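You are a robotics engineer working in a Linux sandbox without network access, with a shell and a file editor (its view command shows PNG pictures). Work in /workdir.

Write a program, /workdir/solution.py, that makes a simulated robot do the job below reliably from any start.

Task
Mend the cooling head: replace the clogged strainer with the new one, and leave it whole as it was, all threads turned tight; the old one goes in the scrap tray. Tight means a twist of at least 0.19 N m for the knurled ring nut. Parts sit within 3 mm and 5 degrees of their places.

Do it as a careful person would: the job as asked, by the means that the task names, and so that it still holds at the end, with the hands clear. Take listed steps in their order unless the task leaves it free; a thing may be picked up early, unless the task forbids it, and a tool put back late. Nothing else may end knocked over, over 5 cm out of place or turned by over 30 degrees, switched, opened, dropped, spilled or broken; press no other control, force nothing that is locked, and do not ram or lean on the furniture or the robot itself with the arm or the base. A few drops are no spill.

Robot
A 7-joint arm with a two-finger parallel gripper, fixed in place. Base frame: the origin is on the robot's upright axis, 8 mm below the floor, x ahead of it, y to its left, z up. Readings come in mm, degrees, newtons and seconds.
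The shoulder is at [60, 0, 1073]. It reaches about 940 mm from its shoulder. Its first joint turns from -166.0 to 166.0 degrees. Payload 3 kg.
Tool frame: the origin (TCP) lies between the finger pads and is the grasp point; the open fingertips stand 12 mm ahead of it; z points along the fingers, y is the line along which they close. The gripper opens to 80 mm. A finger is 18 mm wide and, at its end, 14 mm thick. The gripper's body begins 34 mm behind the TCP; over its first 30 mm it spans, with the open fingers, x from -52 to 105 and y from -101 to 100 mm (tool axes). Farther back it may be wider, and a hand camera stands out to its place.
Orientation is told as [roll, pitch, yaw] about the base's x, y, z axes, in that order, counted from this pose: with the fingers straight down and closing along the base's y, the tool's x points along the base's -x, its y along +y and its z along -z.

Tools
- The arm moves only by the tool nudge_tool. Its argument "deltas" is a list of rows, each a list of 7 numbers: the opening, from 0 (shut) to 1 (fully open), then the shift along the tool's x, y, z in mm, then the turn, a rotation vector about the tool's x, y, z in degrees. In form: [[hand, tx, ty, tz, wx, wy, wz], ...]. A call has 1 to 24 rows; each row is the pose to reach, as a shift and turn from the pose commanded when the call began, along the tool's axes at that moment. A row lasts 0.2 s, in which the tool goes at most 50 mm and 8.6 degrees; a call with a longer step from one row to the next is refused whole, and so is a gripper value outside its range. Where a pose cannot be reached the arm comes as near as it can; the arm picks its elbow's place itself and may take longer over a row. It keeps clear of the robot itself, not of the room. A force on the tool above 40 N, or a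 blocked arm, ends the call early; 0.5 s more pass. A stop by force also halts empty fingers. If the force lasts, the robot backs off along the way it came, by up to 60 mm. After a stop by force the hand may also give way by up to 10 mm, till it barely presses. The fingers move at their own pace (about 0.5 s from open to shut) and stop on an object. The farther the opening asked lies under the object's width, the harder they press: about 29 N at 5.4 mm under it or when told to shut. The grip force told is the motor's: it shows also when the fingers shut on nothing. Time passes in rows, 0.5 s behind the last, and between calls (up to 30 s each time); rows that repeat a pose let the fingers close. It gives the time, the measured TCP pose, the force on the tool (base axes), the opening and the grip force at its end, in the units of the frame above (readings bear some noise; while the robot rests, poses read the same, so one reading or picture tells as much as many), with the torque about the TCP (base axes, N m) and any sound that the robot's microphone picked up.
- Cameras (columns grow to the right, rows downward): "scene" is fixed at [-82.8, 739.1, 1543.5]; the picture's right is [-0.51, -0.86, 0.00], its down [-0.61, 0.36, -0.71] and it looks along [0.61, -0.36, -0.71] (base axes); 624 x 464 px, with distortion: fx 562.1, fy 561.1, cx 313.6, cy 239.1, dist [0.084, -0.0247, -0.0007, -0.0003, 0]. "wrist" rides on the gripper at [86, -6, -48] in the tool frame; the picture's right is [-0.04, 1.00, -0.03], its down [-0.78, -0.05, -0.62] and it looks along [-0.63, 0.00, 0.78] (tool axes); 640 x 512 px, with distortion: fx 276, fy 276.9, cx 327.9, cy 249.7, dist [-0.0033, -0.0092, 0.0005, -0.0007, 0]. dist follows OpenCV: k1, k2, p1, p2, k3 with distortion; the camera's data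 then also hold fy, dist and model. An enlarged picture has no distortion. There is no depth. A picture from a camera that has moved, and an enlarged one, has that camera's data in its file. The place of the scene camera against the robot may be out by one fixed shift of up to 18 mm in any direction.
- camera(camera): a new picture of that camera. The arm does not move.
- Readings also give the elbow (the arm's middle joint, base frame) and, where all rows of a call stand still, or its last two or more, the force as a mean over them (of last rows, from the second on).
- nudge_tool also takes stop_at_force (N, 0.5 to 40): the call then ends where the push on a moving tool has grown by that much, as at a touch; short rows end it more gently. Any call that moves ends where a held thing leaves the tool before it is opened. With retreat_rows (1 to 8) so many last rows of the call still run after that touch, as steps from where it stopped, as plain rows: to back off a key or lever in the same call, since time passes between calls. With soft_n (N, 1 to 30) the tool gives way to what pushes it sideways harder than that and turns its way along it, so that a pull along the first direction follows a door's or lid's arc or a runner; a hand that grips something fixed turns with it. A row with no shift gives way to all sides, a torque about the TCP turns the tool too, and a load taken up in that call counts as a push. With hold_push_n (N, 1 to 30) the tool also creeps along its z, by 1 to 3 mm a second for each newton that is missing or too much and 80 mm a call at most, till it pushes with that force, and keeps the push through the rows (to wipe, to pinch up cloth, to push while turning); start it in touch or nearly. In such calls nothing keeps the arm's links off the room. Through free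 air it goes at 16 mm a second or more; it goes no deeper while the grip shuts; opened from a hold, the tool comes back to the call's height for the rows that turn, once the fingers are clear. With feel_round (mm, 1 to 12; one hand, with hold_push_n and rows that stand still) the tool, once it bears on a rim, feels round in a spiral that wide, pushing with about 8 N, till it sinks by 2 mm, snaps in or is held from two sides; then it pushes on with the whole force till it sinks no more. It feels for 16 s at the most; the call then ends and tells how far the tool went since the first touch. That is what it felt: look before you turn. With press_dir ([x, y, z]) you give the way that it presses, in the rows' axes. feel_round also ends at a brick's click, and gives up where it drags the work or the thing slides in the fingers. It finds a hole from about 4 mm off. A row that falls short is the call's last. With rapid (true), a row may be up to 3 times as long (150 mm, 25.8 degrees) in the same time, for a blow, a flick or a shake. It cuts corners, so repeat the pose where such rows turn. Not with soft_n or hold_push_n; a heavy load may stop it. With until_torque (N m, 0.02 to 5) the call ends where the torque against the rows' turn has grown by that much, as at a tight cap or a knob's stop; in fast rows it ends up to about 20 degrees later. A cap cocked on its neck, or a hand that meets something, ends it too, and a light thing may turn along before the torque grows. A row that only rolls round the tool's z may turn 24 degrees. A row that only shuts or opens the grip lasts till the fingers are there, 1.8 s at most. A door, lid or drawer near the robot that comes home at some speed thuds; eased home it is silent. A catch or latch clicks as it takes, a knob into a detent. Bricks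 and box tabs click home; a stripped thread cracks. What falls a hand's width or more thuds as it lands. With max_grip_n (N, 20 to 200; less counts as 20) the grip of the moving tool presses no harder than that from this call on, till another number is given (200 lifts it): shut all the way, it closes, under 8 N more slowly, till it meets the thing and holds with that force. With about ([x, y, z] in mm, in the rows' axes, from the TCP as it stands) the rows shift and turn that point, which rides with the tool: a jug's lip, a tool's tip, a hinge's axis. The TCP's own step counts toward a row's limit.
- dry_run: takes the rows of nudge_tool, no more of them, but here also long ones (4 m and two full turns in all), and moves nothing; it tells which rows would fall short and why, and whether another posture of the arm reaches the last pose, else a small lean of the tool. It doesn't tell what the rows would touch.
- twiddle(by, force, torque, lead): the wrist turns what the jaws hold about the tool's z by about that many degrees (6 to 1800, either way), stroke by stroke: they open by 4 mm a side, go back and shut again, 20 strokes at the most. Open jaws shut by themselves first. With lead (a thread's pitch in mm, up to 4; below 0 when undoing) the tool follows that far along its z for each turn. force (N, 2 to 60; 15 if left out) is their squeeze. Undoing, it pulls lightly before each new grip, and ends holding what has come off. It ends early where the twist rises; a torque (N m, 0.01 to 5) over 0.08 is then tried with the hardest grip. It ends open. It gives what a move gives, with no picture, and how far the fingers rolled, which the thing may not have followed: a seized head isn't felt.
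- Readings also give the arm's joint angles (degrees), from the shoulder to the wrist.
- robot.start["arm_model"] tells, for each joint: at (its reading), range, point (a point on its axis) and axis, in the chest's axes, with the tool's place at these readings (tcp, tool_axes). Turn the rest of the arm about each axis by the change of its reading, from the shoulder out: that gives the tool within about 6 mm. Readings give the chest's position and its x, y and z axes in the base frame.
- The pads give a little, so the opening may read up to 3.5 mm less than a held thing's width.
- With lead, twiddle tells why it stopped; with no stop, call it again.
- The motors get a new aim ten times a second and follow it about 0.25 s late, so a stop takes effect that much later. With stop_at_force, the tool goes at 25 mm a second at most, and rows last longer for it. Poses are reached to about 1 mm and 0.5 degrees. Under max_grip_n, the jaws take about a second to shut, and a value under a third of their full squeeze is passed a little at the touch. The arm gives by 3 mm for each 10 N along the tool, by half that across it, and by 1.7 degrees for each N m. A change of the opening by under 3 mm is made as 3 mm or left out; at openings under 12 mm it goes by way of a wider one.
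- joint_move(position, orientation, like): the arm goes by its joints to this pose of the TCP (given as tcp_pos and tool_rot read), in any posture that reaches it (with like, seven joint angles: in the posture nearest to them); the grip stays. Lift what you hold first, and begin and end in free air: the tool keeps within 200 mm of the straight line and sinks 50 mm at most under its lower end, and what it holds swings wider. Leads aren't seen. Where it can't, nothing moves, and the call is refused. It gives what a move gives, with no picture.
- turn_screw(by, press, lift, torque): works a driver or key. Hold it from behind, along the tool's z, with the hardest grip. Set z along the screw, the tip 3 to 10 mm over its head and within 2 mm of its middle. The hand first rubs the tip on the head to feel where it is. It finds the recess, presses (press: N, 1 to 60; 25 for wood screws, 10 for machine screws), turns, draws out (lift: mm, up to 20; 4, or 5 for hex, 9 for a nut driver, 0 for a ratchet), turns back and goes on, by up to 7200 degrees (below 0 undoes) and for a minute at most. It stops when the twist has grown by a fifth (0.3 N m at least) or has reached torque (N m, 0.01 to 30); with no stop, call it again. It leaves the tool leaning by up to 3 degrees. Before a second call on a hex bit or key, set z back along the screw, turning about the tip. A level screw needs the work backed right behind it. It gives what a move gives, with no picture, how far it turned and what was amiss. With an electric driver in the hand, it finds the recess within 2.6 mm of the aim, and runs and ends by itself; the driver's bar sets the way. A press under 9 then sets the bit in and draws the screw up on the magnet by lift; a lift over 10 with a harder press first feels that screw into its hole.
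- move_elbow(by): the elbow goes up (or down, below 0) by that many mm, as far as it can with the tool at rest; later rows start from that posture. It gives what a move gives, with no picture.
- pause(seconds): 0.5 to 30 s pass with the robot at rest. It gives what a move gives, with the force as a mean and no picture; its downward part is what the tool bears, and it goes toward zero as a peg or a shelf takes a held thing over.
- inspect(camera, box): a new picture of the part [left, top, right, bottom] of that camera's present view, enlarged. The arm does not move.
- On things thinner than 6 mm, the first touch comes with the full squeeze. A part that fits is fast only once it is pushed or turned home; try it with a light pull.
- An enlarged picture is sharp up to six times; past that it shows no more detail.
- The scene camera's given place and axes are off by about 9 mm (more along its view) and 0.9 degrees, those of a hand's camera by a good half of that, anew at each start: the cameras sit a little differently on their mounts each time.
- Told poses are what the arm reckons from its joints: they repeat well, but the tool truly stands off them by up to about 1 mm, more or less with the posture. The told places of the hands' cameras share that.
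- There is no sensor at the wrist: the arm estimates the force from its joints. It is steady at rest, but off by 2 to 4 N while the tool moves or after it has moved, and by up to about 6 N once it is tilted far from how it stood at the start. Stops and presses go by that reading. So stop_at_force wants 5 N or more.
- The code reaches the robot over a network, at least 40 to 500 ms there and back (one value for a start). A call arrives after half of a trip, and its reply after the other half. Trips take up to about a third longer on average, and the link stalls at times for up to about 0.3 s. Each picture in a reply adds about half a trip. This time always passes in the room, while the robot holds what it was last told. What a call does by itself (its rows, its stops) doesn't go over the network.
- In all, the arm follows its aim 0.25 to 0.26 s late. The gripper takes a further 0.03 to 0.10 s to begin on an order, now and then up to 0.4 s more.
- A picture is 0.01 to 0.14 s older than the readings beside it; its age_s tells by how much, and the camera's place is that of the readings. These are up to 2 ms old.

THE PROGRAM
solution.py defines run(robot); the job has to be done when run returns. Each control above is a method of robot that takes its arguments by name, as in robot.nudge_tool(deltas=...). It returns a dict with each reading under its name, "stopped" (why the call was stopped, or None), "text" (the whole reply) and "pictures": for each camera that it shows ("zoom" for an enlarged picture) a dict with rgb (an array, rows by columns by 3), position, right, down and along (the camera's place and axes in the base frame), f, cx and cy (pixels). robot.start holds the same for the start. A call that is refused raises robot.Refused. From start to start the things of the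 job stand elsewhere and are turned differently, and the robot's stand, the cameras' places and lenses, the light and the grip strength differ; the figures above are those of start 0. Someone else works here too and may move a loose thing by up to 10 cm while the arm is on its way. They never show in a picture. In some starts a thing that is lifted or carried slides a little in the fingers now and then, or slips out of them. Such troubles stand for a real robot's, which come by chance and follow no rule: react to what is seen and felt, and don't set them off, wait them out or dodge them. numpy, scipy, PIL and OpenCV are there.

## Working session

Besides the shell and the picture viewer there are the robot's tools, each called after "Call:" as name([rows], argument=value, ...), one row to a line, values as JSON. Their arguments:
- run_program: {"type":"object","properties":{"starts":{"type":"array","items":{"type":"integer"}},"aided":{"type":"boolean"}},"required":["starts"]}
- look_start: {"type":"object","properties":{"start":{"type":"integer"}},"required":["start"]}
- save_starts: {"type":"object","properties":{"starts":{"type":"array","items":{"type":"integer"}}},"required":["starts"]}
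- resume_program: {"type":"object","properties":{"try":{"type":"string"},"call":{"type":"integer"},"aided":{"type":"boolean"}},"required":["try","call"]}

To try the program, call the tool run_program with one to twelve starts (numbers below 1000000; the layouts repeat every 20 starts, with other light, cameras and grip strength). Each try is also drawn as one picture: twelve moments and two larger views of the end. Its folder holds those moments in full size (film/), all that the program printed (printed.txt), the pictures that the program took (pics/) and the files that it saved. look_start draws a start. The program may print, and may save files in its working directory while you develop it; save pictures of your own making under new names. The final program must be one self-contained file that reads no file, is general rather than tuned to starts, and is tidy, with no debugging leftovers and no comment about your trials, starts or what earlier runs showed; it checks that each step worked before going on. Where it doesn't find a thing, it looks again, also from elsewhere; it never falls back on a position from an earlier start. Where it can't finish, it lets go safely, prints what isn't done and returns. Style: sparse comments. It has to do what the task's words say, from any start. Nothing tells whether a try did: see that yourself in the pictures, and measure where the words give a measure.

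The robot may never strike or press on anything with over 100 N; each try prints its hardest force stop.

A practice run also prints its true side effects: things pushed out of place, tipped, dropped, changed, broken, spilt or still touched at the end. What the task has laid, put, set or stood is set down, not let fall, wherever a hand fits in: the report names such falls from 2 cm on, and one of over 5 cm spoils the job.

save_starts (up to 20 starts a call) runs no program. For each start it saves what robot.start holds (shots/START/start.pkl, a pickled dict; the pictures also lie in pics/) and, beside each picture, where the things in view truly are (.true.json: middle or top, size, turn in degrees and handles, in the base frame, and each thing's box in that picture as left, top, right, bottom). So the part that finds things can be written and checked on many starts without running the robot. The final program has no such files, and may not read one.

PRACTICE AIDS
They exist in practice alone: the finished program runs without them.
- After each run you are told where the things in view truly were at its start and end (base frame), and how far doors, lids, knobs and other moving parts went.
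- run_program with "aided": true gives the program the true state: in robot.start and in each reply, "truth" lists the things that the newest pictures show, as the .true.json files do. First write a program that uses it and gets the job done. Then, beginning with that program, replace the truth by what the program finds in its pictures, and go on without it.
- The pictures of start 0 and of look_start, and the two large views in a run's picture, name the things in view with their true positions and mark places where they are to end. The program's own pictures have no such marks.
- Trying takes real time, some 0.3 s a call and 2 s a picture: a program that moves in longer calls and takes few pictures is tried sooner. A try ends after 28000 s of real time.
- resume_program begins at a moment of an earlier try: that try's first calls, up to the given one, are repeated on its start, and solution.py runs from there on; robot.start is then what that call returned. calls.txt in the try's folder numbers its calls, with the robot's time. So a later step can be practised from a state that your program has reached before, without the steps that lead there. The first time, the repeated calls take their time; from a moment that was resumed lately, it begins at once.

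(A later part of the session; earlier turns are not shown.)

View /tmp/m_scene0.png

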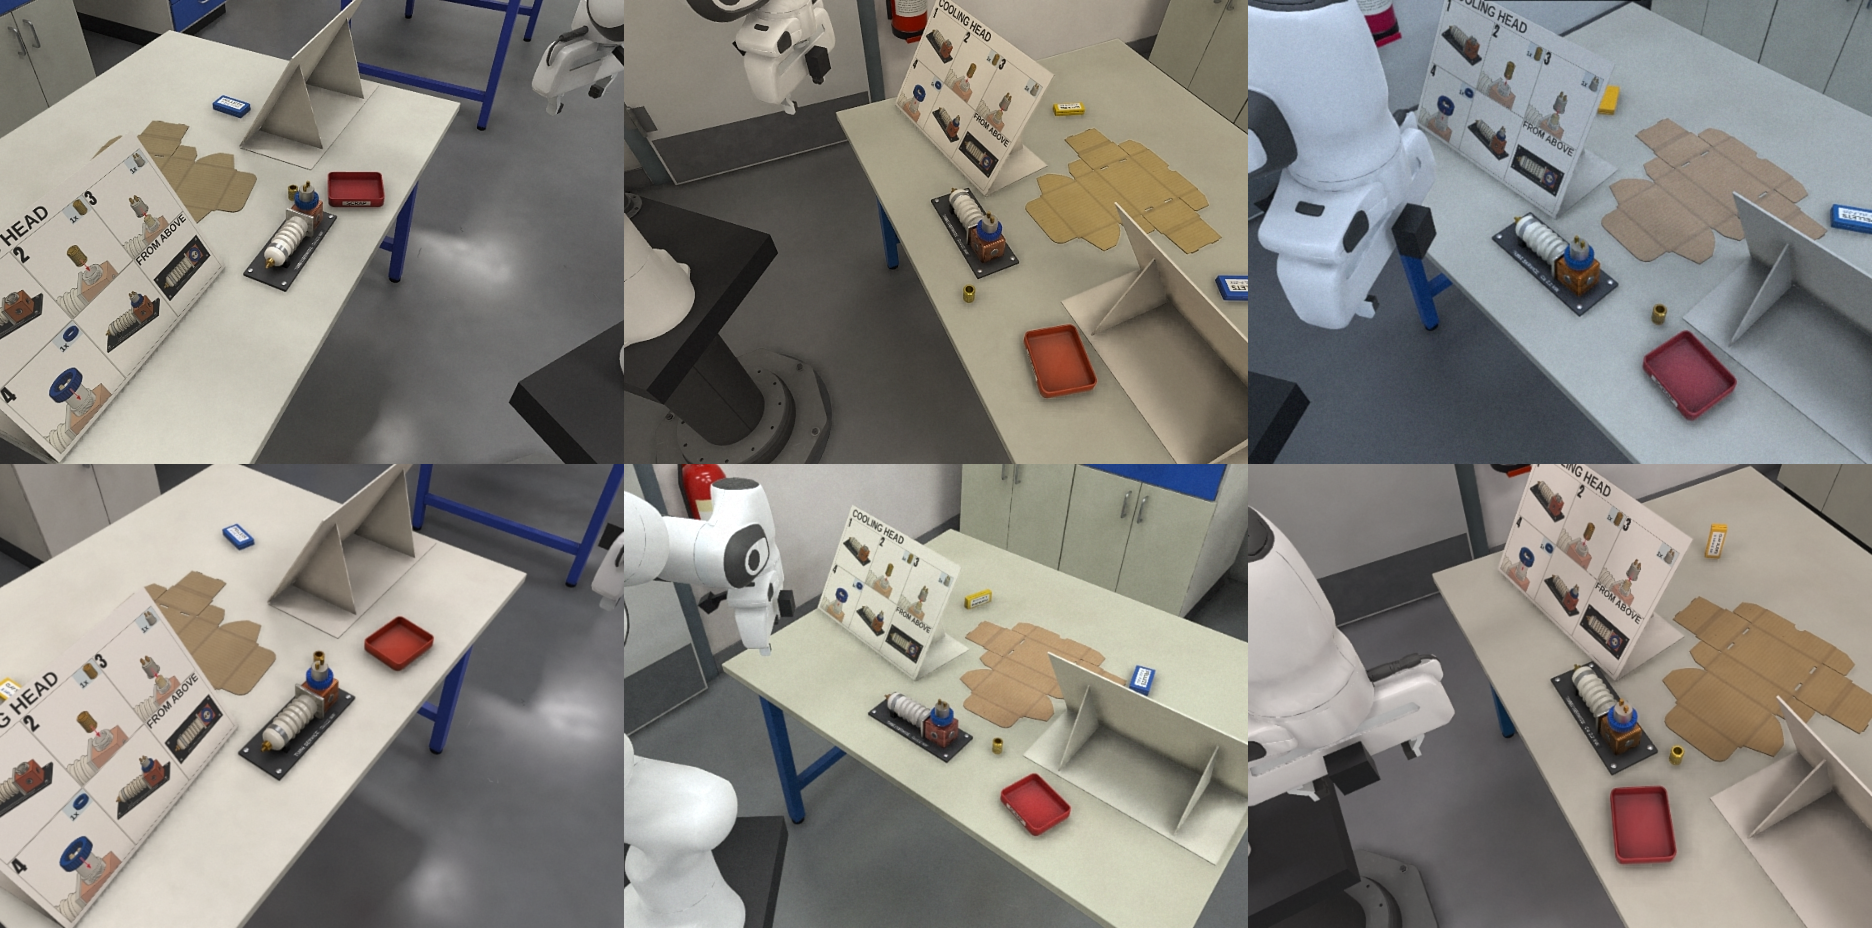

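View /tmp/m_scene1.png

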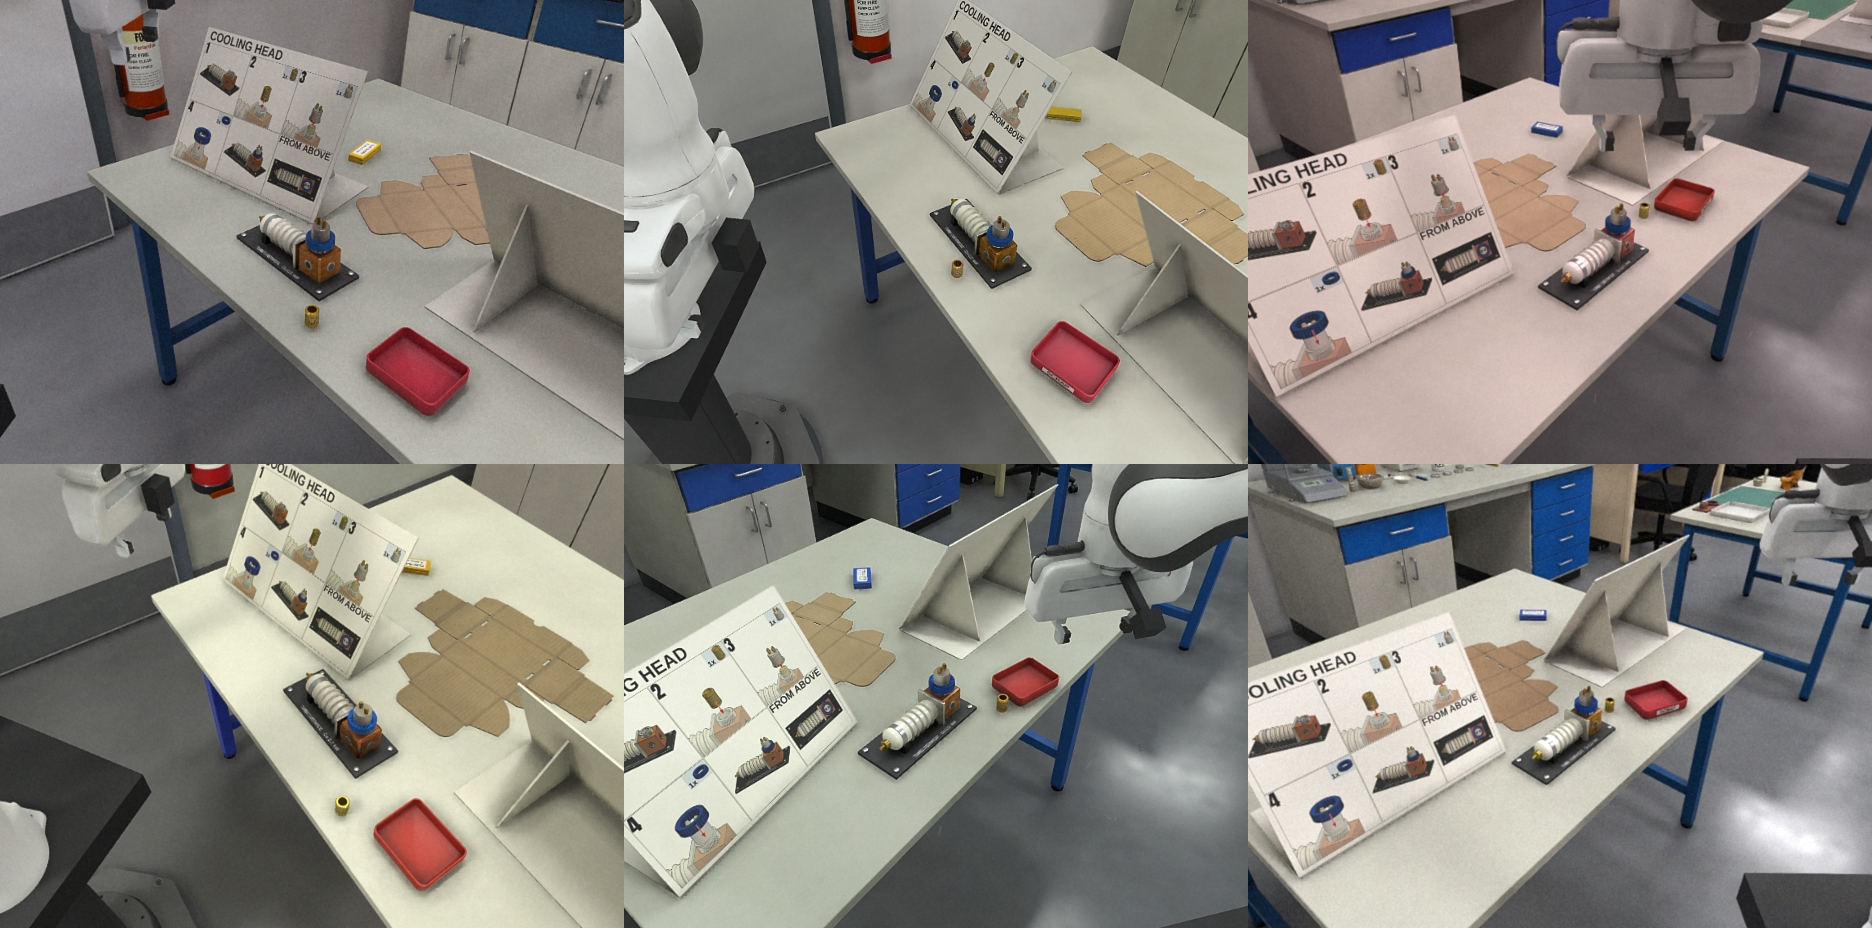

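View /tmp/m_scene2.png

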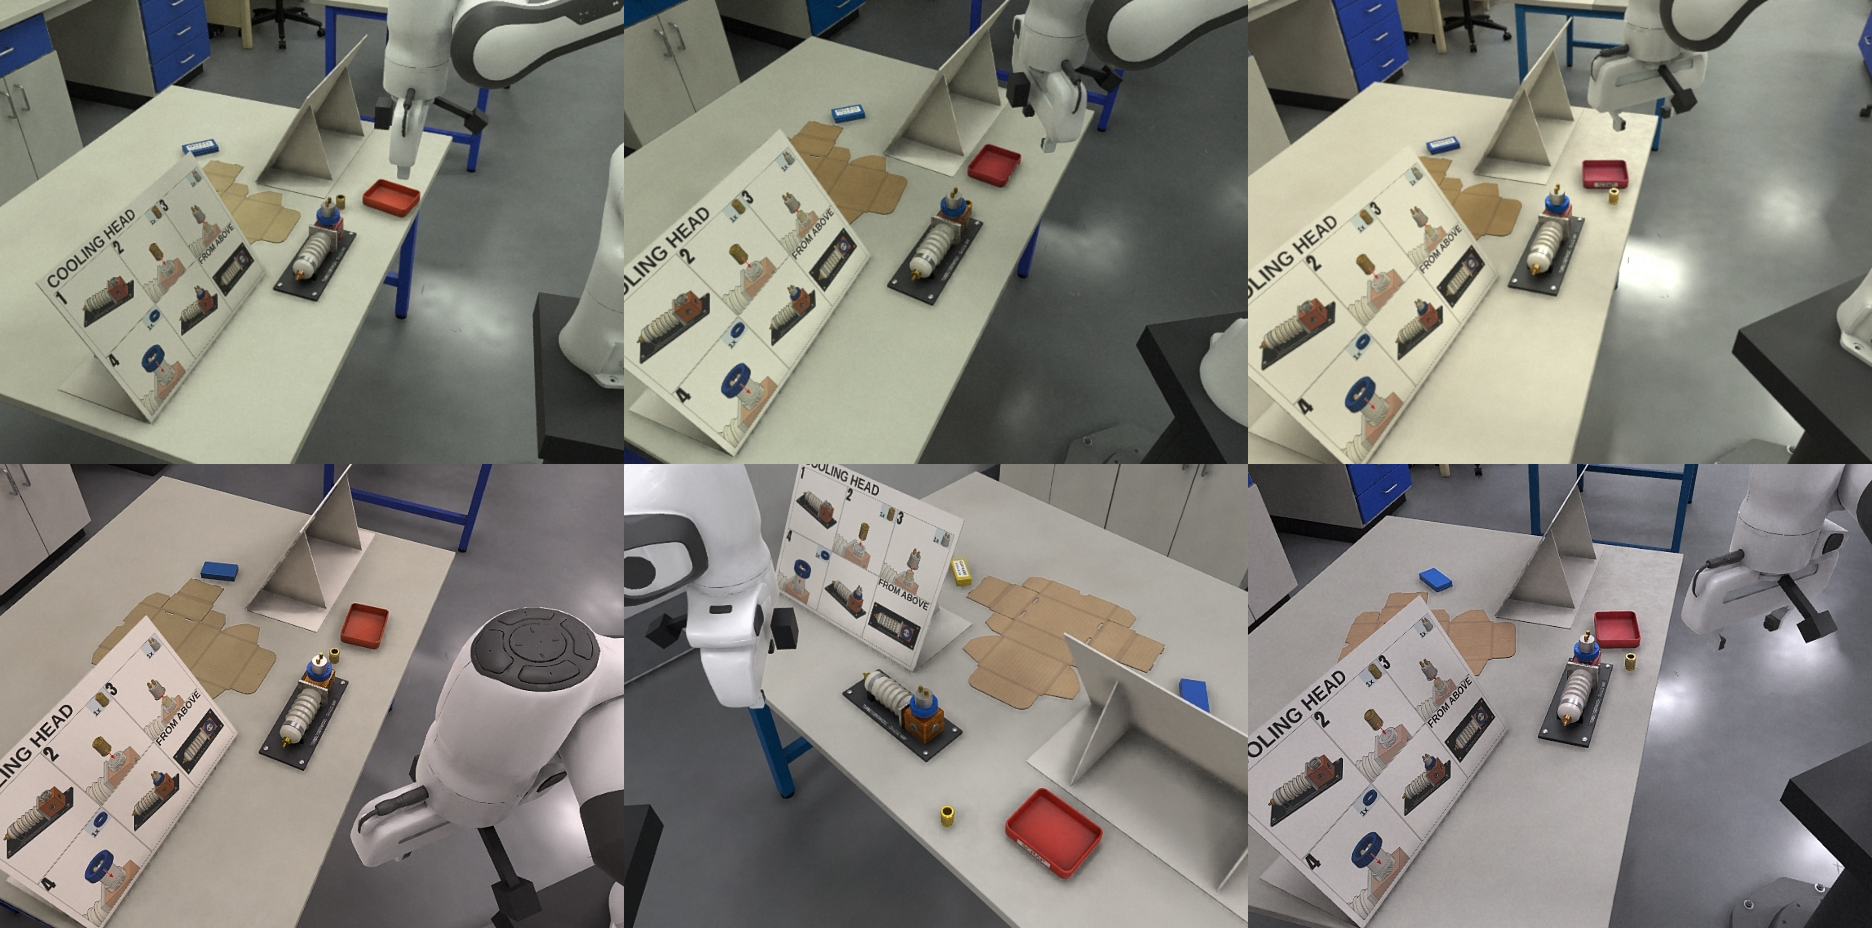

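```bash
mkdir -p /workdir/dev && cd /workdir && cat > dev/base.py <<'EOF'
import numpy as np, cv2, pickle
from scipy.spatial.transform import Rotation as Rot
R0 = np.diag([-1.0, 1.0, -1.0])
def rot_of(rpy): return Rot.from_euler('xyz', rpy, degrees=True).as_matrix() @ R0
def down(yaw): return rot_of([0, 0, yaw])
class Arm:
    def __init__(s, robot):
        s.r = robot; s.last = robot.start
        s.p = np.array(robot.start['tcp_pos'], float); s.R = rot_of(robot.start['tool_rot']); s.g = robot.start['finger_gap']/80
        s.n = 0
    def sync(s):
        s.p = np.array(s.last['tcp_pos'], float); s.R = rot_of(s.last['tool_rot'])
    def show(s, tag=''):
        l = s.last
        print(tag, 't', l['time'], 'p', l['tcp_pos'], 'rot', l['tool_rot'], 'F', l['contact_force'], 'T', l['wrist_torque'], 'gap', l['finger_gap'], l['grasp_force'], 'stop', l['stopped'], 'cmd', s.p.round(1))
    def move(s, p=None, R=None, g=None, step=40, turn=8, hold=0, **kw):
        p = s.p if p is None else np.array(p, float); R = s.R if R is None else R
        if g is not None: s.g = g
        d = s.R.T @ (p - s.p); w = Rot.from_matrix(s.R.T @ R).as_rotvec(degrees=True)
        n = int(max(1, np.ceil(np.linalg.norm(d) / step), np.ceil(np.linalg.norm(w) / turn)))
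        if n + hold > 24:
            s.move((s.p + p) / 2, s.R @ Rot.from_rotvec(w / 2, degrees=True).as_matrix(), step=step, turn=turn, **kw)
            if s.last['stopped']: return s.last
            return s.move(p, R, step=step, turn=turn, hold=hold, **kw)
        rows = [[s.g, *(d * min(i, n) / n), *(w * min(i, n) / n)] for i in range(1, n + 1 + hold)]
        s.last = s.r.nudge_tool(deltas=[[float(v) for v in r] for r in rows], **kw)
        s.p, s.R = p, R
        if s.last['stopped']: s.sync()
        return s.last
    def pic(s, cam='wrist', box=None, tag=''):
        r = s.r.camera(camera=cam) if box is None else s.r.inspect(camera=cam, box=[int(v) for v in box])
        p = r['pictures']['zoom' if box is not None else cam]
        s.n += 1
        pickle.dump(r, open(f'pic_{s.n:02d}_{tag}.pkl', 'wb'))
        return p
def project(c, P):
    P = np.atleast_2d(P) - c['position']
    x = P @ c['right'] / (P @ c['along']); y = P @ c['down'] / (P @ c['along'])
    k1, k2, p1, p2, k3 = c.get('dist', [0] * 5) if c.get('dist') is not None else [0]*5
    r2 = x * x + y * y; k = 1 + k1 * r2 + k2 * r2 ** 2 + k3 * r2 ** 3
    xd = x * k + 2 * p1 * x * y + p2 * (r2 + 2 * x * x); yd = y * k + p1 * (r2 + 2 * y * y) + 2 * p2 * x * y
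    return np.stack([c['cx'] + c['f'] * xd, c['cy'] + c.get('fy', c['f']) * yd], -1)
def truth(r, name):
    for t in r.get('truth', []):
        if t['name'] == name: return t
EOF
cat dev/base.py > solution.py; cat >> solution.py <<'EOF'
def run(robot):
    a = Arm(robot)
    print(robot.start['truth'])
    nut = np.array(truth(robot.start, 'knurled ring nut')['centre'])
    st = np.array(truth(robot.start, 'new strainer')['centre'])
    z = a.pic('scene', [160, 20, 380, 220], 'leaf')
    print({k: v for k, v in z.items() if k != 'rgb'}, z['rgb'].shape)
    z = a.pic('scene', [270, 200, 370, 300], 'head')
    print({k: v for k, v in z.items() if k != 'rgb'}, z['rgb'].shape)
    yaw = np.degrees(np.arctan2(nut[1], nut[0]))
    for dy in (0, 70, -70):
        a.move(nut + [0, 0, 75], down(yaw + dy)); a.show()
        print(a.last['text'])
        c = a.pic(tag='w')
        u, v = project(c, nut + [0, 0, 10])[0]
        z = a.pic('wrist', [u - 80, v - 80, u + 80, v + 80], 'z')
        print({k: v for k, v in z.items() if k != 'rgb'}, z['rgb'].shape)
    a.move(st + [0, 0, 140], down(yaw))
    a.move(st + [0, 0, 60], down(yaw))
    c = a.pic(tag='w')
    u, v = project(c, st)[0]
    z = a.pic('wrist', [u - 54, v - 54, u + 54, v + 54], 'z')
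    a.move(nut + [-60, -60, 200], down(yaw))
    R = Rot.from_euler('z', yaw + 65, degrees=True).as_matrix() @ Rot.from_euler('y', -20, degrees=True).as_matrix() @ R0
    a.move(nut + [-230, 60, 230], R); a.show()
    c = a.pic(tag='leaf')
    for b in ([100, 50, 320, 230], [320, 50, 540, 230], [100, 200, 320, 380], [320, 200, 540, 380]):
        a.pic('wrist', b, 'leafz')
    print(a.last['truth'])
EOF
```

```text
(no output)
```

Call:
run_program(starts=[6], aided=true)

```text
start 6: the program crashed; ended at 1 s after 3 calls; force stops 0; side effects: none; picture: runs/002_start6/film.png
truly, at the start (base frame, mm): new strainer middle [531.0, 419.0, 732.0], turned 152.0 degrees; water cap middle [524.0, 539.0, 812.0], turned -39.0 degrees; knurled ring nut middle [524.0, 539.0, 792.0], turned -39.0 degrees; scrap tray top [690.0, 346.0, 721.0], turned 144.0 degrees
truly, at the end (base frame, mm): new strainer middle [531.0, 419.0, 732.0], turned 152.0 degrees; water cap middle [524.0, 539.0, 812.0], turned -39.0 degrees; knurled ring nut middle [524.0, 539.0, 792.0], turned -39.0 degrees; scrap tray top [690.0, 346.0, 721.0], turned 144.0 degrees
[{'name': 'new strainer', 'centre': [531.0, 419.0, 732.0], 'size': [22.0, 22.0, 30.0], 'yaw': 152.0, 'tilt': 0, 'foot_top_z': [717.0, 748.0]}, {'name': 'water cap', 'centre': [524.0, 539.0, 812.0], 'size': [36.0, 36.0, 43.0], 'yaw': -39.0, 'tilt': 0, 'foot_top_z': [790.0, 833.0]}, {'name': 'knurled ring nut', 'centre': [524.0, 539.0, 792.0], 'size': [49.0, 49.0, 15.0], 'yaw': -39.0, 'tilt': 0, 'foot_top_z': [785.0, 800.0]}, {'name': 'scrap tray', 'top': [690.0, 346.0, 721.0], 'size': [107.0, 86.0], 'yaw': 144.0}]
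{'position': array([ 617.2, -221.8, 1349.5]), 'right': array([0.9846, 0.1747, 0.    ]), 'down': array([ 0.1   , -0.5635, -0.82  ]), 'along': array([-0.1433,  0.8074, -0.5723]), 'f': 1316.6, 'cx': 384.7, 'cy': 480.1, 'age_s': 0.047} (458, 624, 3)
{'position': array([ 617.2, -221.8, 1349.5]), 'right': array([0.9846, 0.1747, 0.    ]), 'down': array([ 0.1   , -0.5635, -0.82  ]), 'along': array([-0.1433,  0.8074, -0.5723]), 'f': 2604.5, 'cx': 228.5, 'cy': 135.0, 'age_s': 0.045} (458, 624, 3)
Traceback (most recent call last):
  File "solution.py", line 57, in run
    a.move(nut + [0, 0, 75], down(yaw + dy)); a.show()
    ~~~~~~^^^^^^^^^^^^^^^^^^^^^^^^^^^^^^^^^^
  File "solution.py", line 26, in move
    s.last = s.r.nudge_tool(deltas=[[float(v) for v in r] for r in rows], **kw)
             ~~~~~~~~~~~~~~^^^^^^^^^^^^^^^^^^^^^^^^^^^^^^^^^^^^^^^^^^^^^^^^^^^^
Refused: 1.00125 is not a number from 0 to 1
```

```bash
cd /workdir && sed -i "s|s.g = robot.start\['finger_gap'\]/80|s.g = min(1, robot.start['finger_gap']/80)|" dev/base.py solution.py
```

```text
(no output)
```

Call:
run_program(starts=[6], aided=true)

```text
start 6: the program ran to its end; ended at 25 s after 22 calls; force stops 0; side effects: none; picture: runs/003_start6/film.png
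truly, at the start (base frame, mm): new strainer middle [531.0, 419.0, 732.0], turned 152.0 degrees; water cap middle [524.0, 539.0, 812.0], turned -39.0 degrees; knurled ring nut middle [524.0, 539.0, 792.0], turned -39.0 degrees; scrap tray top [690.0, 346.0, 721.0], turned 144.0 degrees
truly, at the end (base frame, mm): new strainer middle [467.0, 462.0, 732.0], turned 155.0 degrees; water cap middle [524.0, 539.0, 812.0], turned -39.0 degrees; knurled ring nut middle [524.0, 539.0, 792.0], turned -39.0 degrees; scrap tray top [690.0, 346.0, 721.0], turned 144.0 degrees; leaflet middle [354.0, 871.0, 850.0], turned -29.0 degrees
truly, parts that move: brown mailer tuck flap turns from 90 (shut) to 0 (open) degrees: -0 at the start, -0 to -0 on the way, -0 at the end; brown mailer left lid wing turns from 90 (shut) to 0 (open) degrees: 0 at the start, 0 to 0 on the way, 0 at the end; brown mailer lid turns from 90 (shut) to 0 (open) degrees: -0 at the start, -0 to -0 on the way, -0 at the end; brown mailer left back ear turns from 90 (shut) to 0 (open) degrees: 0 at the start, 0 to 0 on the way, 0 at the end; brown mailer right lid wing turns from 90 (shut) to 0 (open) degrees: 0 at the start, 0 to 0 on the way, 0 at the end; brown mailer back wall turns from 90 (shut) to 0 (open) degrees: -0 at the start, -0 to -0 on the way, -0 at the end; brown mailer left wall top turns from 90 (shut) to 0 (open) degrees: 0 at the start, 0 to 0 on the way, 0 at the end; brown mailer left inner wall turns from 90 (shut) to 0 (open) degrees: 0 at the start, 0 to 0 on the way, 0 at the end
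 0.3948, -0.8502]), 'f': 839.7, 'cx': 357.7, 'cy': 178.0, 'age_s': 0.042} (512, 640, 3)
 t 6.9 p [523.5, 539.0, 866.9] rot [0.1, 0.1, 116.1] F [-0.5, -1.0, 0.9] T [0.01, 0.05, -0.27] gap 80.1 0.1 stop None cmd [524. 539. 867.]
time: 6.9
tcp_pos: [523.5, 539.0, 866.9]
tool_rot: [0.1, 0.1, 116.1]
contact_force: [-0.5, -1.0, 0.9]
wrist_torque: [0.01, 0.05, -0.27]
finger_gap: 80.1
grasp_force: 0.1
joint angles: [39.5, 42.9, 12.2, 86.7, -10.6, 51.7, -60.9]
elbow: [260.1, 188.0, 1249.0]
joints allow a turn about the tool's z of: [210.0, -160.0]
chest position: [0.1, 0.2, 1072.9]
chest axes: [[1.0, 0.0, 0.0], [0.0, 1.0, 0.0], [0.0, 0.0, 1.0]]
{'position': array([559.1, 463.1, 913.5]), 'right': array([-0.8652, -0.5012, -0.0095]), 'down': array([-0.4315,  0.7351,  0.5228]), 'along': array([-0.2551,  0.4564, -0.8525]), 'f': 839.7, 'cx': 364.1, 'cy': 178.0, 'age_s': 0.046} (512, 640, 3)
 t 12.2 p [523.6, 539.4, 867.0] rot [0.1, 0.1, -24.3] F [-1.3, -1.5, -0.6] T [0.08, -0.02, -0.23] gap 80.1 0.0 stop None cmd [524. 539. 867.]
time: 12.2
tcp_pos: [523.6, 539.4, 867.0]
tool_rot: [0.1, 0.1, -24.3]
contact_force: [-1.3, -1.5, -0.6]
wrist_torque: [0.08, -0.02, -0.23]
finger_gap: 80.1
grasp_force: 0.0
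joint angles: [58.7, 42.8, -11.6, 86.9, 10.3, 51.4, 67.9]
elbow: [217.1, 224.8, 1249.9]
joints allow a turn about the tool's z of: [70.0, -300.0]
chest position: [0.1, 0.2, 1072.9]
chest axes: [[1.0, 0.0, 0.0], [0.0, 1.0, 0.0], [0.0, 0.0, 1.0]]
{'position': array([447.9, 574.4, 913.3]), 'right': array([ 0.3387,  0.9409, -0.0072]), 'down': array([ 0.8033, -0.2851,  0.5228]), 'along': array([ 0.4899, -0.1828, -0.8525]), 'f': 839.7, 'cx': 364.1, 'cy': 178.0, 'age_s': 0.028} (512, 640, 3)
 t 22.5 p [294.7, 598.7, 1022.5] rot [0.0, -20.0, 110.8] F [-0.5, -3.4, 0.9] T [0.19, -0.14, -0.44] gap 80.1 0.1 stop None cmd [ 294.  599. 1022.]
[{'name': 'new strainer', 'centre': [467.0, 462.0, 732.0], 'size': [22.0, 22.0, 30.0], 'yaw': 155.0, 'tilt': 0, 'foot_top_z': [717.0, 748.0]}, {'name': 'water cap', 'centre': [524.0, 539.0, 812.0], 'size': [36.0, 36.0, 43.0], 'yaw': -39.0, 'tilt': 0, 'foot_top_z': [790.0, 833.0]}, {'name': 'knurled ring nut', 'centre': [524.0, 539.0, 792.0], 'size': [49.0, 49.0, 15.0], 'yaw': -39.0, 'tilt': 0, 'foot_top_z': [785.0, 800.0]}, {'name': 'scrap tray', 'top': [690.0, 346.0, 721.0], 'size': [107.0, 86.0], 'yaw': 144.0}, {'name': 'leaflet', 'centre': [354.0, 871.0, 850.0], 'size': [420.0, 193.0, 265.0], 'yaw': -29.0, 'tilt': 0, 'foot_top_z': [717.0, 983.0]}]
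```

```bash
cd /workdir && ls runs/003_start6 runs/003_start6/pics; cat runs/003_start6/calls.txt | cut -c1-200
```

```text
runs/003_start6:
calls.txt
film
film.png
pic_01_leaf.pkl
pic_02_head.pkl
pic_03_w.pkl
pic_04_z.pkl
pic_05_w.pkl
pic_06_z.pkl
pic_07_w.pkl
pic_08_z.pkl
pic_09_w.pkl
pic_10_z.pkl
pic_11_leaf.pkl
pic_12_leafz.pkl
pic_13_leafz.pkl
pic_14_leafz.pkl
pic_15_leafz.pkl
pics
printed.txt
solution.py

runs/003_start6/pics:
000_scene.json
000_scene.png
000_wrist.json
000_wrist.png
001_zoom.json
001_zoom.png
002_zoom.json
002_zoom.png
004_wrist.json
004_wrist.png
005_zoom.json
005_zoom.png
008_wrist.json
008_wrist.png
009_zoom.json
009_zoom.png
012_wrist.json
012_wrist.png
013_zoom.json
013_zoom.png
016_wrist.json
016_wrist.png
018_zoom.json
018_zoom.png
022_wrist.json
022_wrist.png
023_zoom.json
023_zoom.png
024_zoom.json
024_zoom.png
025_zoom.json
025_zoom.png
026_zoom.json
026_zoom.png
1 0.2 s inspect
2 0.7 s inspect
3 3.4 s nudge_tool
4 3.7 s camera
5 4.1 s inspect
6 6.9 s nudge_tool
7 7.2 s camera
8 7.6 s inspect
9 12.2 s nudge_tool
10 12.5 s camera
11 12.9 s inspect
12 15.7 s nudge_tool
13 17.0 s nudge_tool
14 17.3 s camera
15 17.8 s inspect
16 19.9 s nudge_tool
17 22.5 s nudge_tool
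18 22.8 s camera
19 23.3 s inspect
20 23.7 s inspect
21 24.2 s inspect
22 24.6 s inspect
```

```bash
cd /workdir && cat > dev/mont.py <<'EOF'
import sys
from PIL import Image, ImageDraw
out=sys.argv[1]; cols=int(sys.argv[2]); sc=float(sys.argv[3]); fs=sys.argv[4:]
w,h=int(640*sc),int(512*sc)
im=Image.new('RGB',(w*cols,h*((len(fs)+cols-1)//cols)))
for i,f in enumerate(fs):
    a=Image.open(f).convert('RGB'); a=a.resize((int(a.width*sc),int(a.height*sc)),Image.LANCZOS)
    ImageDraw.Draw(a).text((3,3),f[-40:],fill=(255,255,0))
    im.paste(a,((i%cols)*w,(i//cols)*h))
im.save(out)
EOF
cd runs/003_start6/pics; python3 /workdir/dev/mont.py /tmp/a.png 3 1 004_wrist.png 005_zoom.png 009_zoom.png 013_zoom.png 002_zoom.png 016_wrist.png;  python3 /workdir/dev/mont.py /tmp/b.png 3 1 001_zoom.png 023_zoom.png 024_zoom.png 022_wrist.png  025_zoom.png 026_zoom.png
```

```text
(no output)
```

View /tmp/a.png

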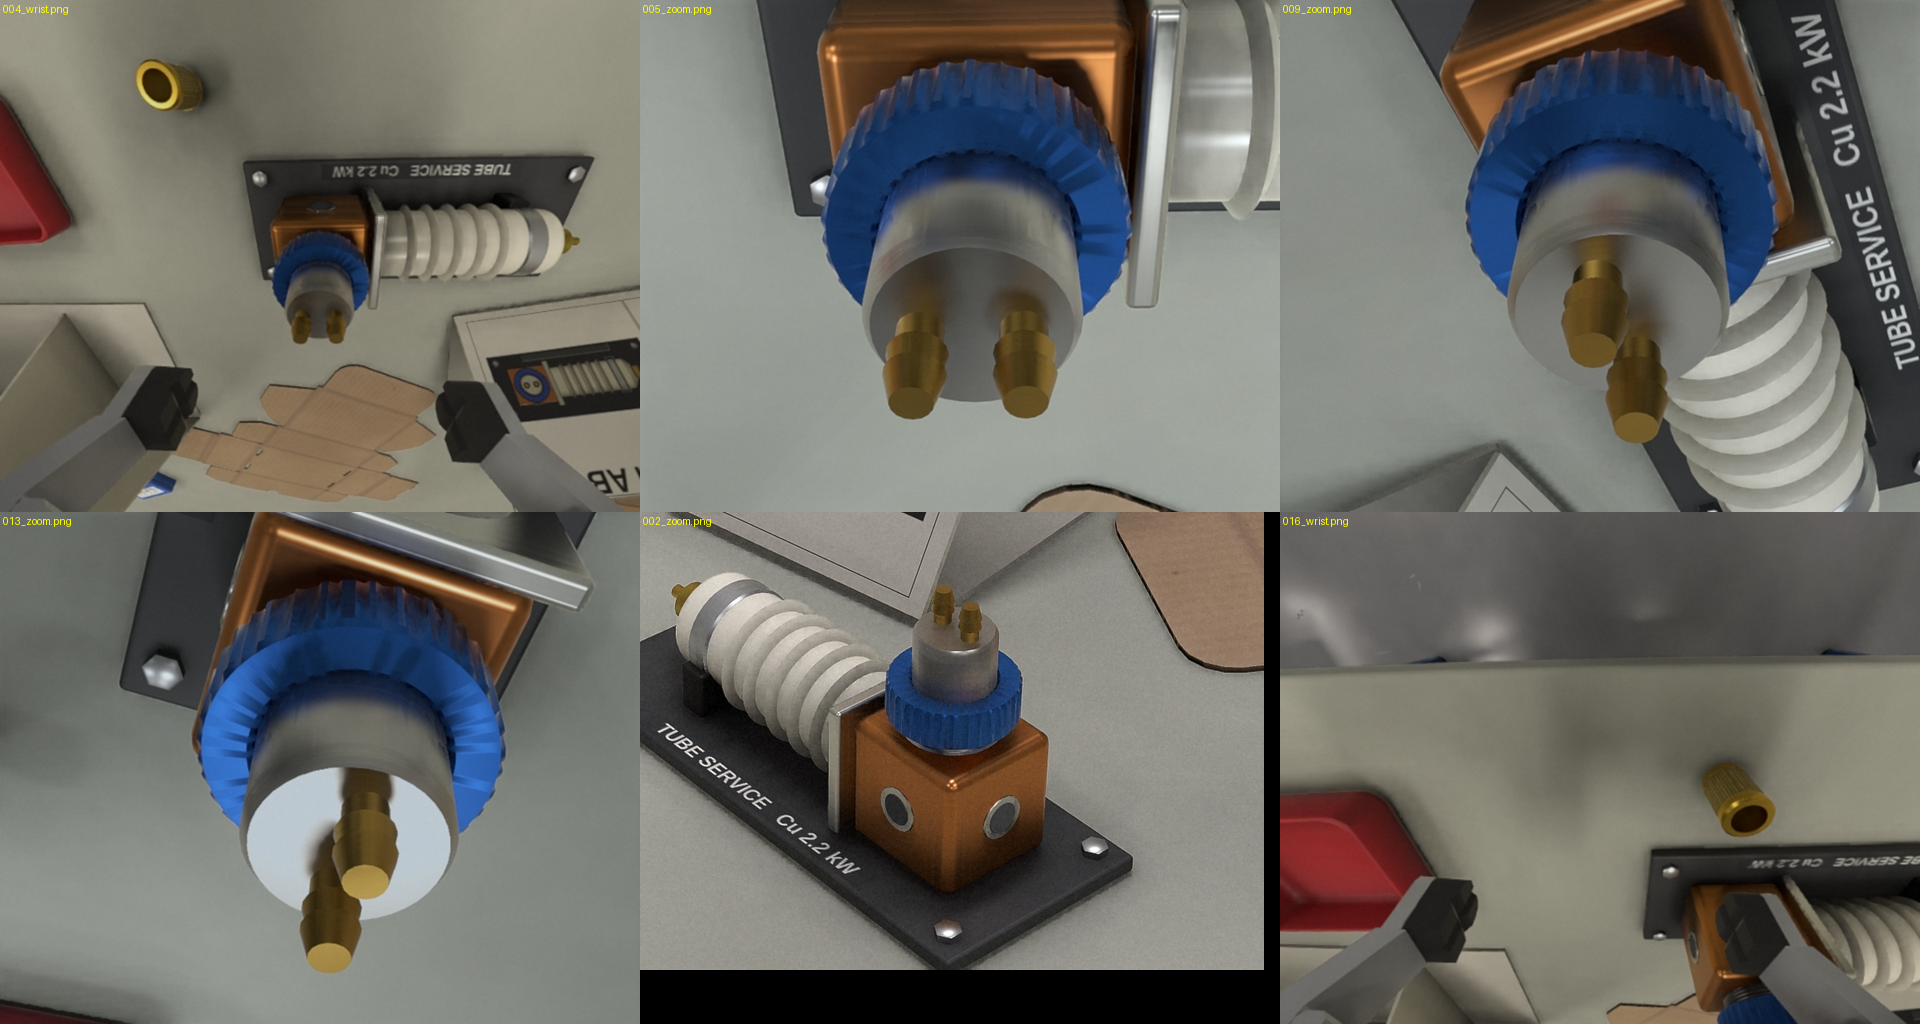

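View /tmp/b.png

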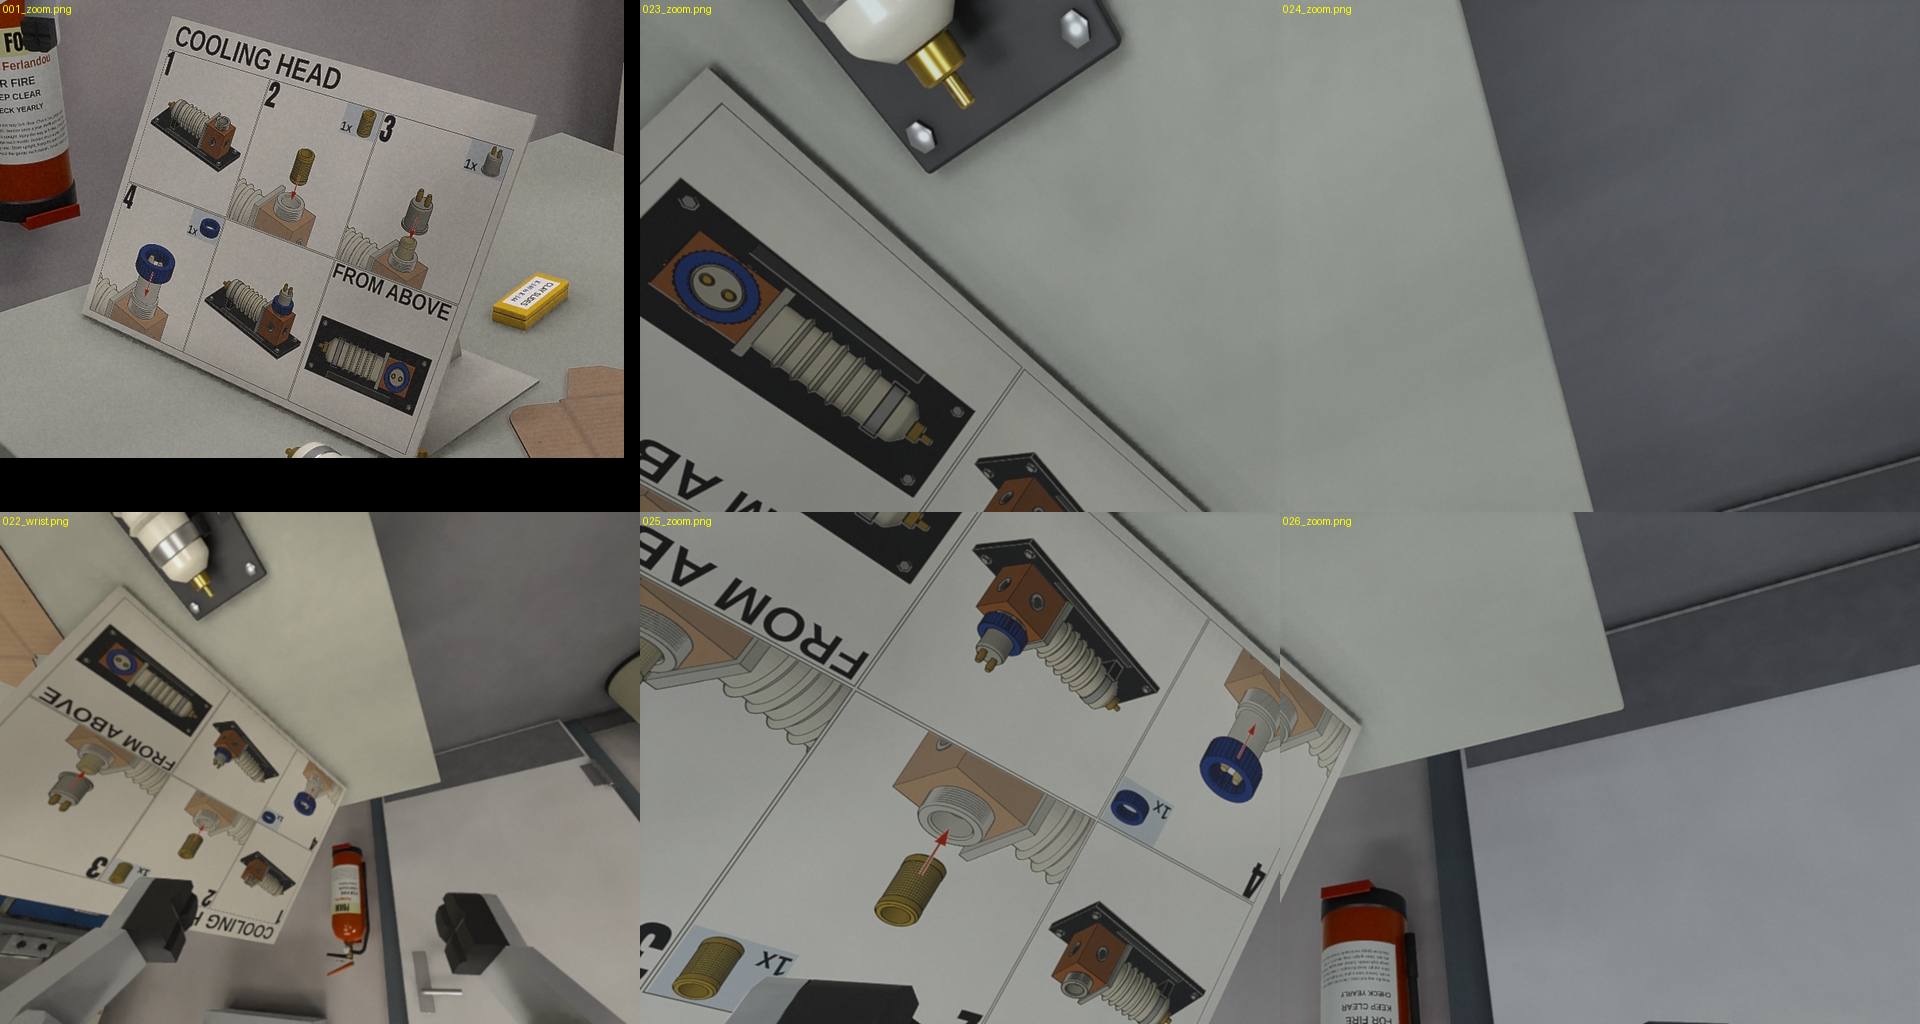

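```bash
cd /workdir && cat dev/base.py > solution.py; cat >> solution.py <<'EOF'
def run(robot):
    a = Arm(robot)
    T = truth(robot.start, 'knurled ring nut'); nut = np.array(T['centre'])
    captop = truth(robot.start, 'water cap')['foot_top_z'][1]
    yaw = np.degrees(np.arctan2(nut[1], nut[0]))
    sc = robot.start['pictures']['scene']
    u, v = project(sc, nut + [0, 0, 15])[0]
    box = [u - 52, v - 39, u + 52, v + 39]
    a.move(nut + [0, 0, 75], down(yaw)); a.show()
    a.move([nut[0], nut[1], captop - 31], step=15, g=0.8, stop_at_force=10); a.show()
    a.pic('scene', box); a.pic()
    for i in range(6):
        a.last = robot.twiddle(by=-240, force=30, lead=-2.0); a.sync(); print(a.last['text'])
        r = robot.inspect(camera='scene', box=[int(b) for b in box]); print([t for t in r['truth'] if 'nut' in t['name'] or 'cap' in t['name']])
        if a.last['grasp_force'] > 5: break
    a.pic()
EOF
```

```text
(no output)
```

Call:
run_program(starts=[6], aided=true)

```text
start 6: the program ran to its end; ended at 125 s after 15 calls; force stops 0; side effects: ts nut is still touched; picture: runs/004_start6/film.png
truly, at the start (base frame, mm): new strainer middle [531.0, 419.0, 732.0], turned 152.0 degrees; water cap middle [524.0, 539.0, 812.0], turned -39.0 degrees; knurled ring nut middle [524.0, 539.0, 792.0], turned -39.0 degrees; scrap tray top [690.0, 346.0, 721.0], turned 144.0 degrees
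truly, at the end (base frame, mm): new strainer middle [531.0, 419.0, 732.0], turned 152.0 degrees; water cap middle [524.0, 539.0, 812.0], turned -39.0 degrees; knurled ring nut middle [524.0, 540.0, 802.0], turned 6.0 degrees; scrap tray top [690.0, 346.0, 721.0], turned 144.0 degrees; brown mailer tuck flap middle [608.0, 745.0, 719.0], turned to -0.0 degrees (shut 90.0, open 0.0); brown mailer left lid wing middle [716.0, 688.0, 719.0], turned to 0.0 degrees (shut 90.0, open 0.0); scrap tray middle [690.0, 346.0, 731.0], turned 144.0 degrees; brown mailer lid middle [681.0, 775.0, 719.0], turned to -0.0 degrees (shut 90.0, open 0.0); brown mailer left back ear middle [798.0, 711.0, 719.0], turned to 0.0 degrees (shut 90.0, open 0.0); brown mailer right lid wing middle [645.0, 862.0, 719.0], turned to 0.0 degrees (shut 90.0, open 0.0); brown mailer back wall middle [758.0, 806.0, 719.0], turned to -0.0 degrees (shut 90.0, open 0.0); leaflet middle [354.0, 871.0, 850.0], turned -29.0 degrees; leaflet middle [927.0, 434.0, 850.0], turned 141.0 degrees; brown mailer right back ear middle [720.0, 903.0, 719.0], turned to 0.0 degrees (shut 90.0, open 0.0); brown mailer middle [836.0, 838.0, 719.0], turned 112.0 degrees
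truly, parts that move: brown mailer tuck flap turns from 90 (shut) to 0 (open) degrees: -0 at the start, -0 to -0 on the way, -0 at the end; brown mailer left lid wing turns from 90 (shut) to 0 (open) degrees: 0 at the start, 0 to 0 on the way, 0 at the end; brown mailer lid turns from 90 (shut) to 0 (open) degrees: -0 at the start, -0 to -0 on the way, -0 at the end; brown mailer left back ear turns from 90 (shut) to 0 (open) degrees: 0 at the start, 0 to 0 on the way, 0 at the end; brown mailer right lid wing turns from 90 (shut) to 0 (open) degrees: 0 at the start, 0 to 0 on the way, 0 at the end; brown mailer back wall turns from 90 (shut) to 0 (open) degrees: -0 at the start, -0 to -0 on the way, -0 at the end; brown mailer left wall top turns from 90 (shut) to 0 (open) degrees: 0 at the start, 0 to 0 on the way, 0 at the end; brown mailer left inner wall turns from 90 (shut) to 0 (open) degrees: 0 at the start, 0 to 0 on the way, 0 at the end
.0, 1.0]]
fingers rolled: -240.0
strokes: 3
[{'name': 'water cap', 'centre': [524.0, 539.0, 812.0], 'size': [36.0, 36.0, 43.0], 'yaw': -39.0, 'tilt': 0, 'foot_top_z': [790.0, 833.0]}, {'name': 'knurled ring nut', 'centre': [524.0, 539.0, 794.0], 'size': [49.0, 49.0, 15.0], 'yaw': 83.0, 'tilt': 0, 'foot_top_z': [786.0, 802.0]}]
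time: 83.3
tcp_pos: [525.9, 539.2, 804.4]
tool_rot: [1.3, -1.1, -133.8]
contact_force: [-0.9, -0.7, -0.8]
mean force: [-1.01, -0.73, -0.76]
wrist_torque: [0.07, -0.05, -0.31]
finger_gap: 73.1
grasp_force: 0.0
joint angles: [22.4, 56.6, 35.6, 82.3, -38.4, 54.7, -157.2]
elbow: [319.9, 159.0, 1191.0]
chest position: [0.1, 0.2, 1072.9]
chest axes: [[1.0, 0.0, 0.0], [0.0, 1.0, 0.0], [0.0, 0.0, 1.0]]
fingers rolled: -240.0
strokes: 3
[{'name': 'water cap', 'centre': [524.0, 539.0, 812.0], 'size': [36.0, 36.0, 43.0], 'yaw': -39.0, 'tilt': 0, 'foot_top_z': [790.0, 833.0]}, {'name': 'knurled ring nut', 'centre': [524.0, 539.0, 795.0], 'size': [49.0, 49.0, 15.0], 'yaw': -36.0, 'tilt': 0, 'foot_top_z': [787.0, 802.0]}]
time: 114.7
tcp_pos: [525.3, 538.8, 805.2]
tool_rot: [0.7, 1.9, 106.5]
contact_force: [-0.6, -1.0, -0.6]
mean force: [-0.68, -1.06, -0.49]
wrist_torque: [0.06, -0.07, -0.22]
finger_gap: 72.8
grasp_force: 0.0
joint angles: [36.3, 50.8, 16.6, 83.4, -18.4, 50.1, -47.0]
elbow: [283.8, 193.9, 1211.0]
chest position: [0.1, 0.2, 1072.9]
chest axes: [[1.0, 0.0, 0.0], [0.0, 1.0, 0.0], [0.0, 0.0, 1.0]]
fingers rolled: -240.0
strokes: 3
[{'name': 'water cap', 'centre': [524.0, 539.0, 812.0], 'size': [36.0, 36.0, 43.0], 'yaw': -39.0, 'tilt': 0, 'foot_top_z': [790.0, 833.0]}, {'name': 'knurled ring nut', 'centre': [524.0, 539.0, 796.0], 'size': [49.0, 49.0, 15.0], 'yaw': -155.0, 'tilt': 0, 'foot_top_z': [788.0, 803.0]}]
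time: 123.9
tcp_pos: [525.2, 539.0, 811.5]
tool_rot: [0.0, -2.0, -93.4]
contact_force: [-0.1, -0.3, -2.2]
wrist_torque: [0.1, -0.11, -0.39]
finger_gap: 47.9
grasp_force: 31.3
joint angles: [18.3, 58.8, 42.1, 81.7, -44.2, 58.2, -195.2]
elbow: [328.9, 147.2, 1184.1]
chest position: [0.1, 0.2, 1072.9]
chest axes: [[1.0, 0.0, 0.0], [0.0, 1.0, 0.0], [0.0, 0.0, 1.0]]
fingers rolled: -160.0
strokes: 2
stopped: it has come off its thread and is still held
[{'name': 'water cap', 'centre': [524.0, 539.0, 812.0], 'size': [36.0, 36.0, 43.0], 'yaw': -39.0, 'tilt': 0, 'foot_top_z': [790.0, 833.0]}, {'name': 'knurled ring nut', 'centre': [524.0, 540.0, 802.0], 'size': [49.0, 49.0, 15.0], 'yaw': 6.0, 'tilt': 2, 'foot_top_z': [794.0, 811.0]}]
```

```bash
cd /workdir && head -34 runs/004_start6/printed.txt | grep -v chest
```

```text
 t 2.5 p [523.9, 539.5, 866.9] rot [0.1, 0.1, 46.2] F [-2.5, -0.4, 1.1] T [0.02, -0.13, -0.26] gap 80.1 0.1 stop None cmd [524. 539. 867.]
 t 5.9 p [524.1, 538.8, 801.5] rot [0.1, 0.0, 46.0] F [0.0, 0.4, 1.1] T [0.0, 0.13, -0.36] gap 64.0 0.0 stop None cmd [524. 539. 802.]
time: 38.8
tcp_pos: [525.5, 537.8, 802.6]
tool_rot: [0.4, 0.0, 105.6]
contact_force: [-1.2, -1.1, -0.1]
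mean force: [-1.24, -1.08, -0.31]
wrist_torque: [0.08, -0.1, -0.04]
finger_gap: 73.1
grasp_force: 0.0
joint angles: [37.5, 50.0, 14.3, 85.1, -14.7, 47.1, -48.6]
elbow: [280.1, 194.8, 1214.9]
fingers rolled: -240.0
strokes: 4
[{'name': 'water cap', 'centre': [524.0, 539.0, 812.0], 'size': [36.0, 36.0, 43.0], 'yaw': -39.0, 'tilt': 0, 'foot_top_z': [790.0, 833.0]}, {'name': 'knurled ring nut', 'centre': [524.0, 539.0, 793.0], 'size': [49.0, 49.0, 15.0], 'yaw': -158.0, 'tilt': 0, 'foot_top_z': [785.0, 801.0]}]
time: 62.6
tcp_pos: [525.7, 538.7, 803.3]
tool_rot: [1.1, -0.4, 166.0]
contact_force: [-0.3, -0.9, -1.0]
mean force: [-0.3, -0.9, -1.02]
wrist_torque: [-0.04, -0.03, -0.2]
finger_gap: 73.1
grasp_force: 0.1
joint angles: [28.8, 53.1, 26.1, 83.4, -27.2, 51.1, -102.5]
elbow: [303.1, 174.9, 1203.9]
fingers rolled: -240.0
strokes: 3
[{'name': 'water cap', 'centre': [524.0, 539.0, 812.0], 'size': [36.0, 36.0, 43.0], 'yaw': -39.0, 'tilt': 0, 'foot_top_z': [790.0, 833.0]}, {'name': 'knurled ring nut', 'centre': [524.0, 539.0, 794.0], 'size': [49.0, 49.0, 15.0], 'yaw': 83.0, 'tilt': 0, 'foot_top_z': [786.0, 802.0]}]
time: 83.3
tcp_pos: [525.9, 539.2, 804.4]
```

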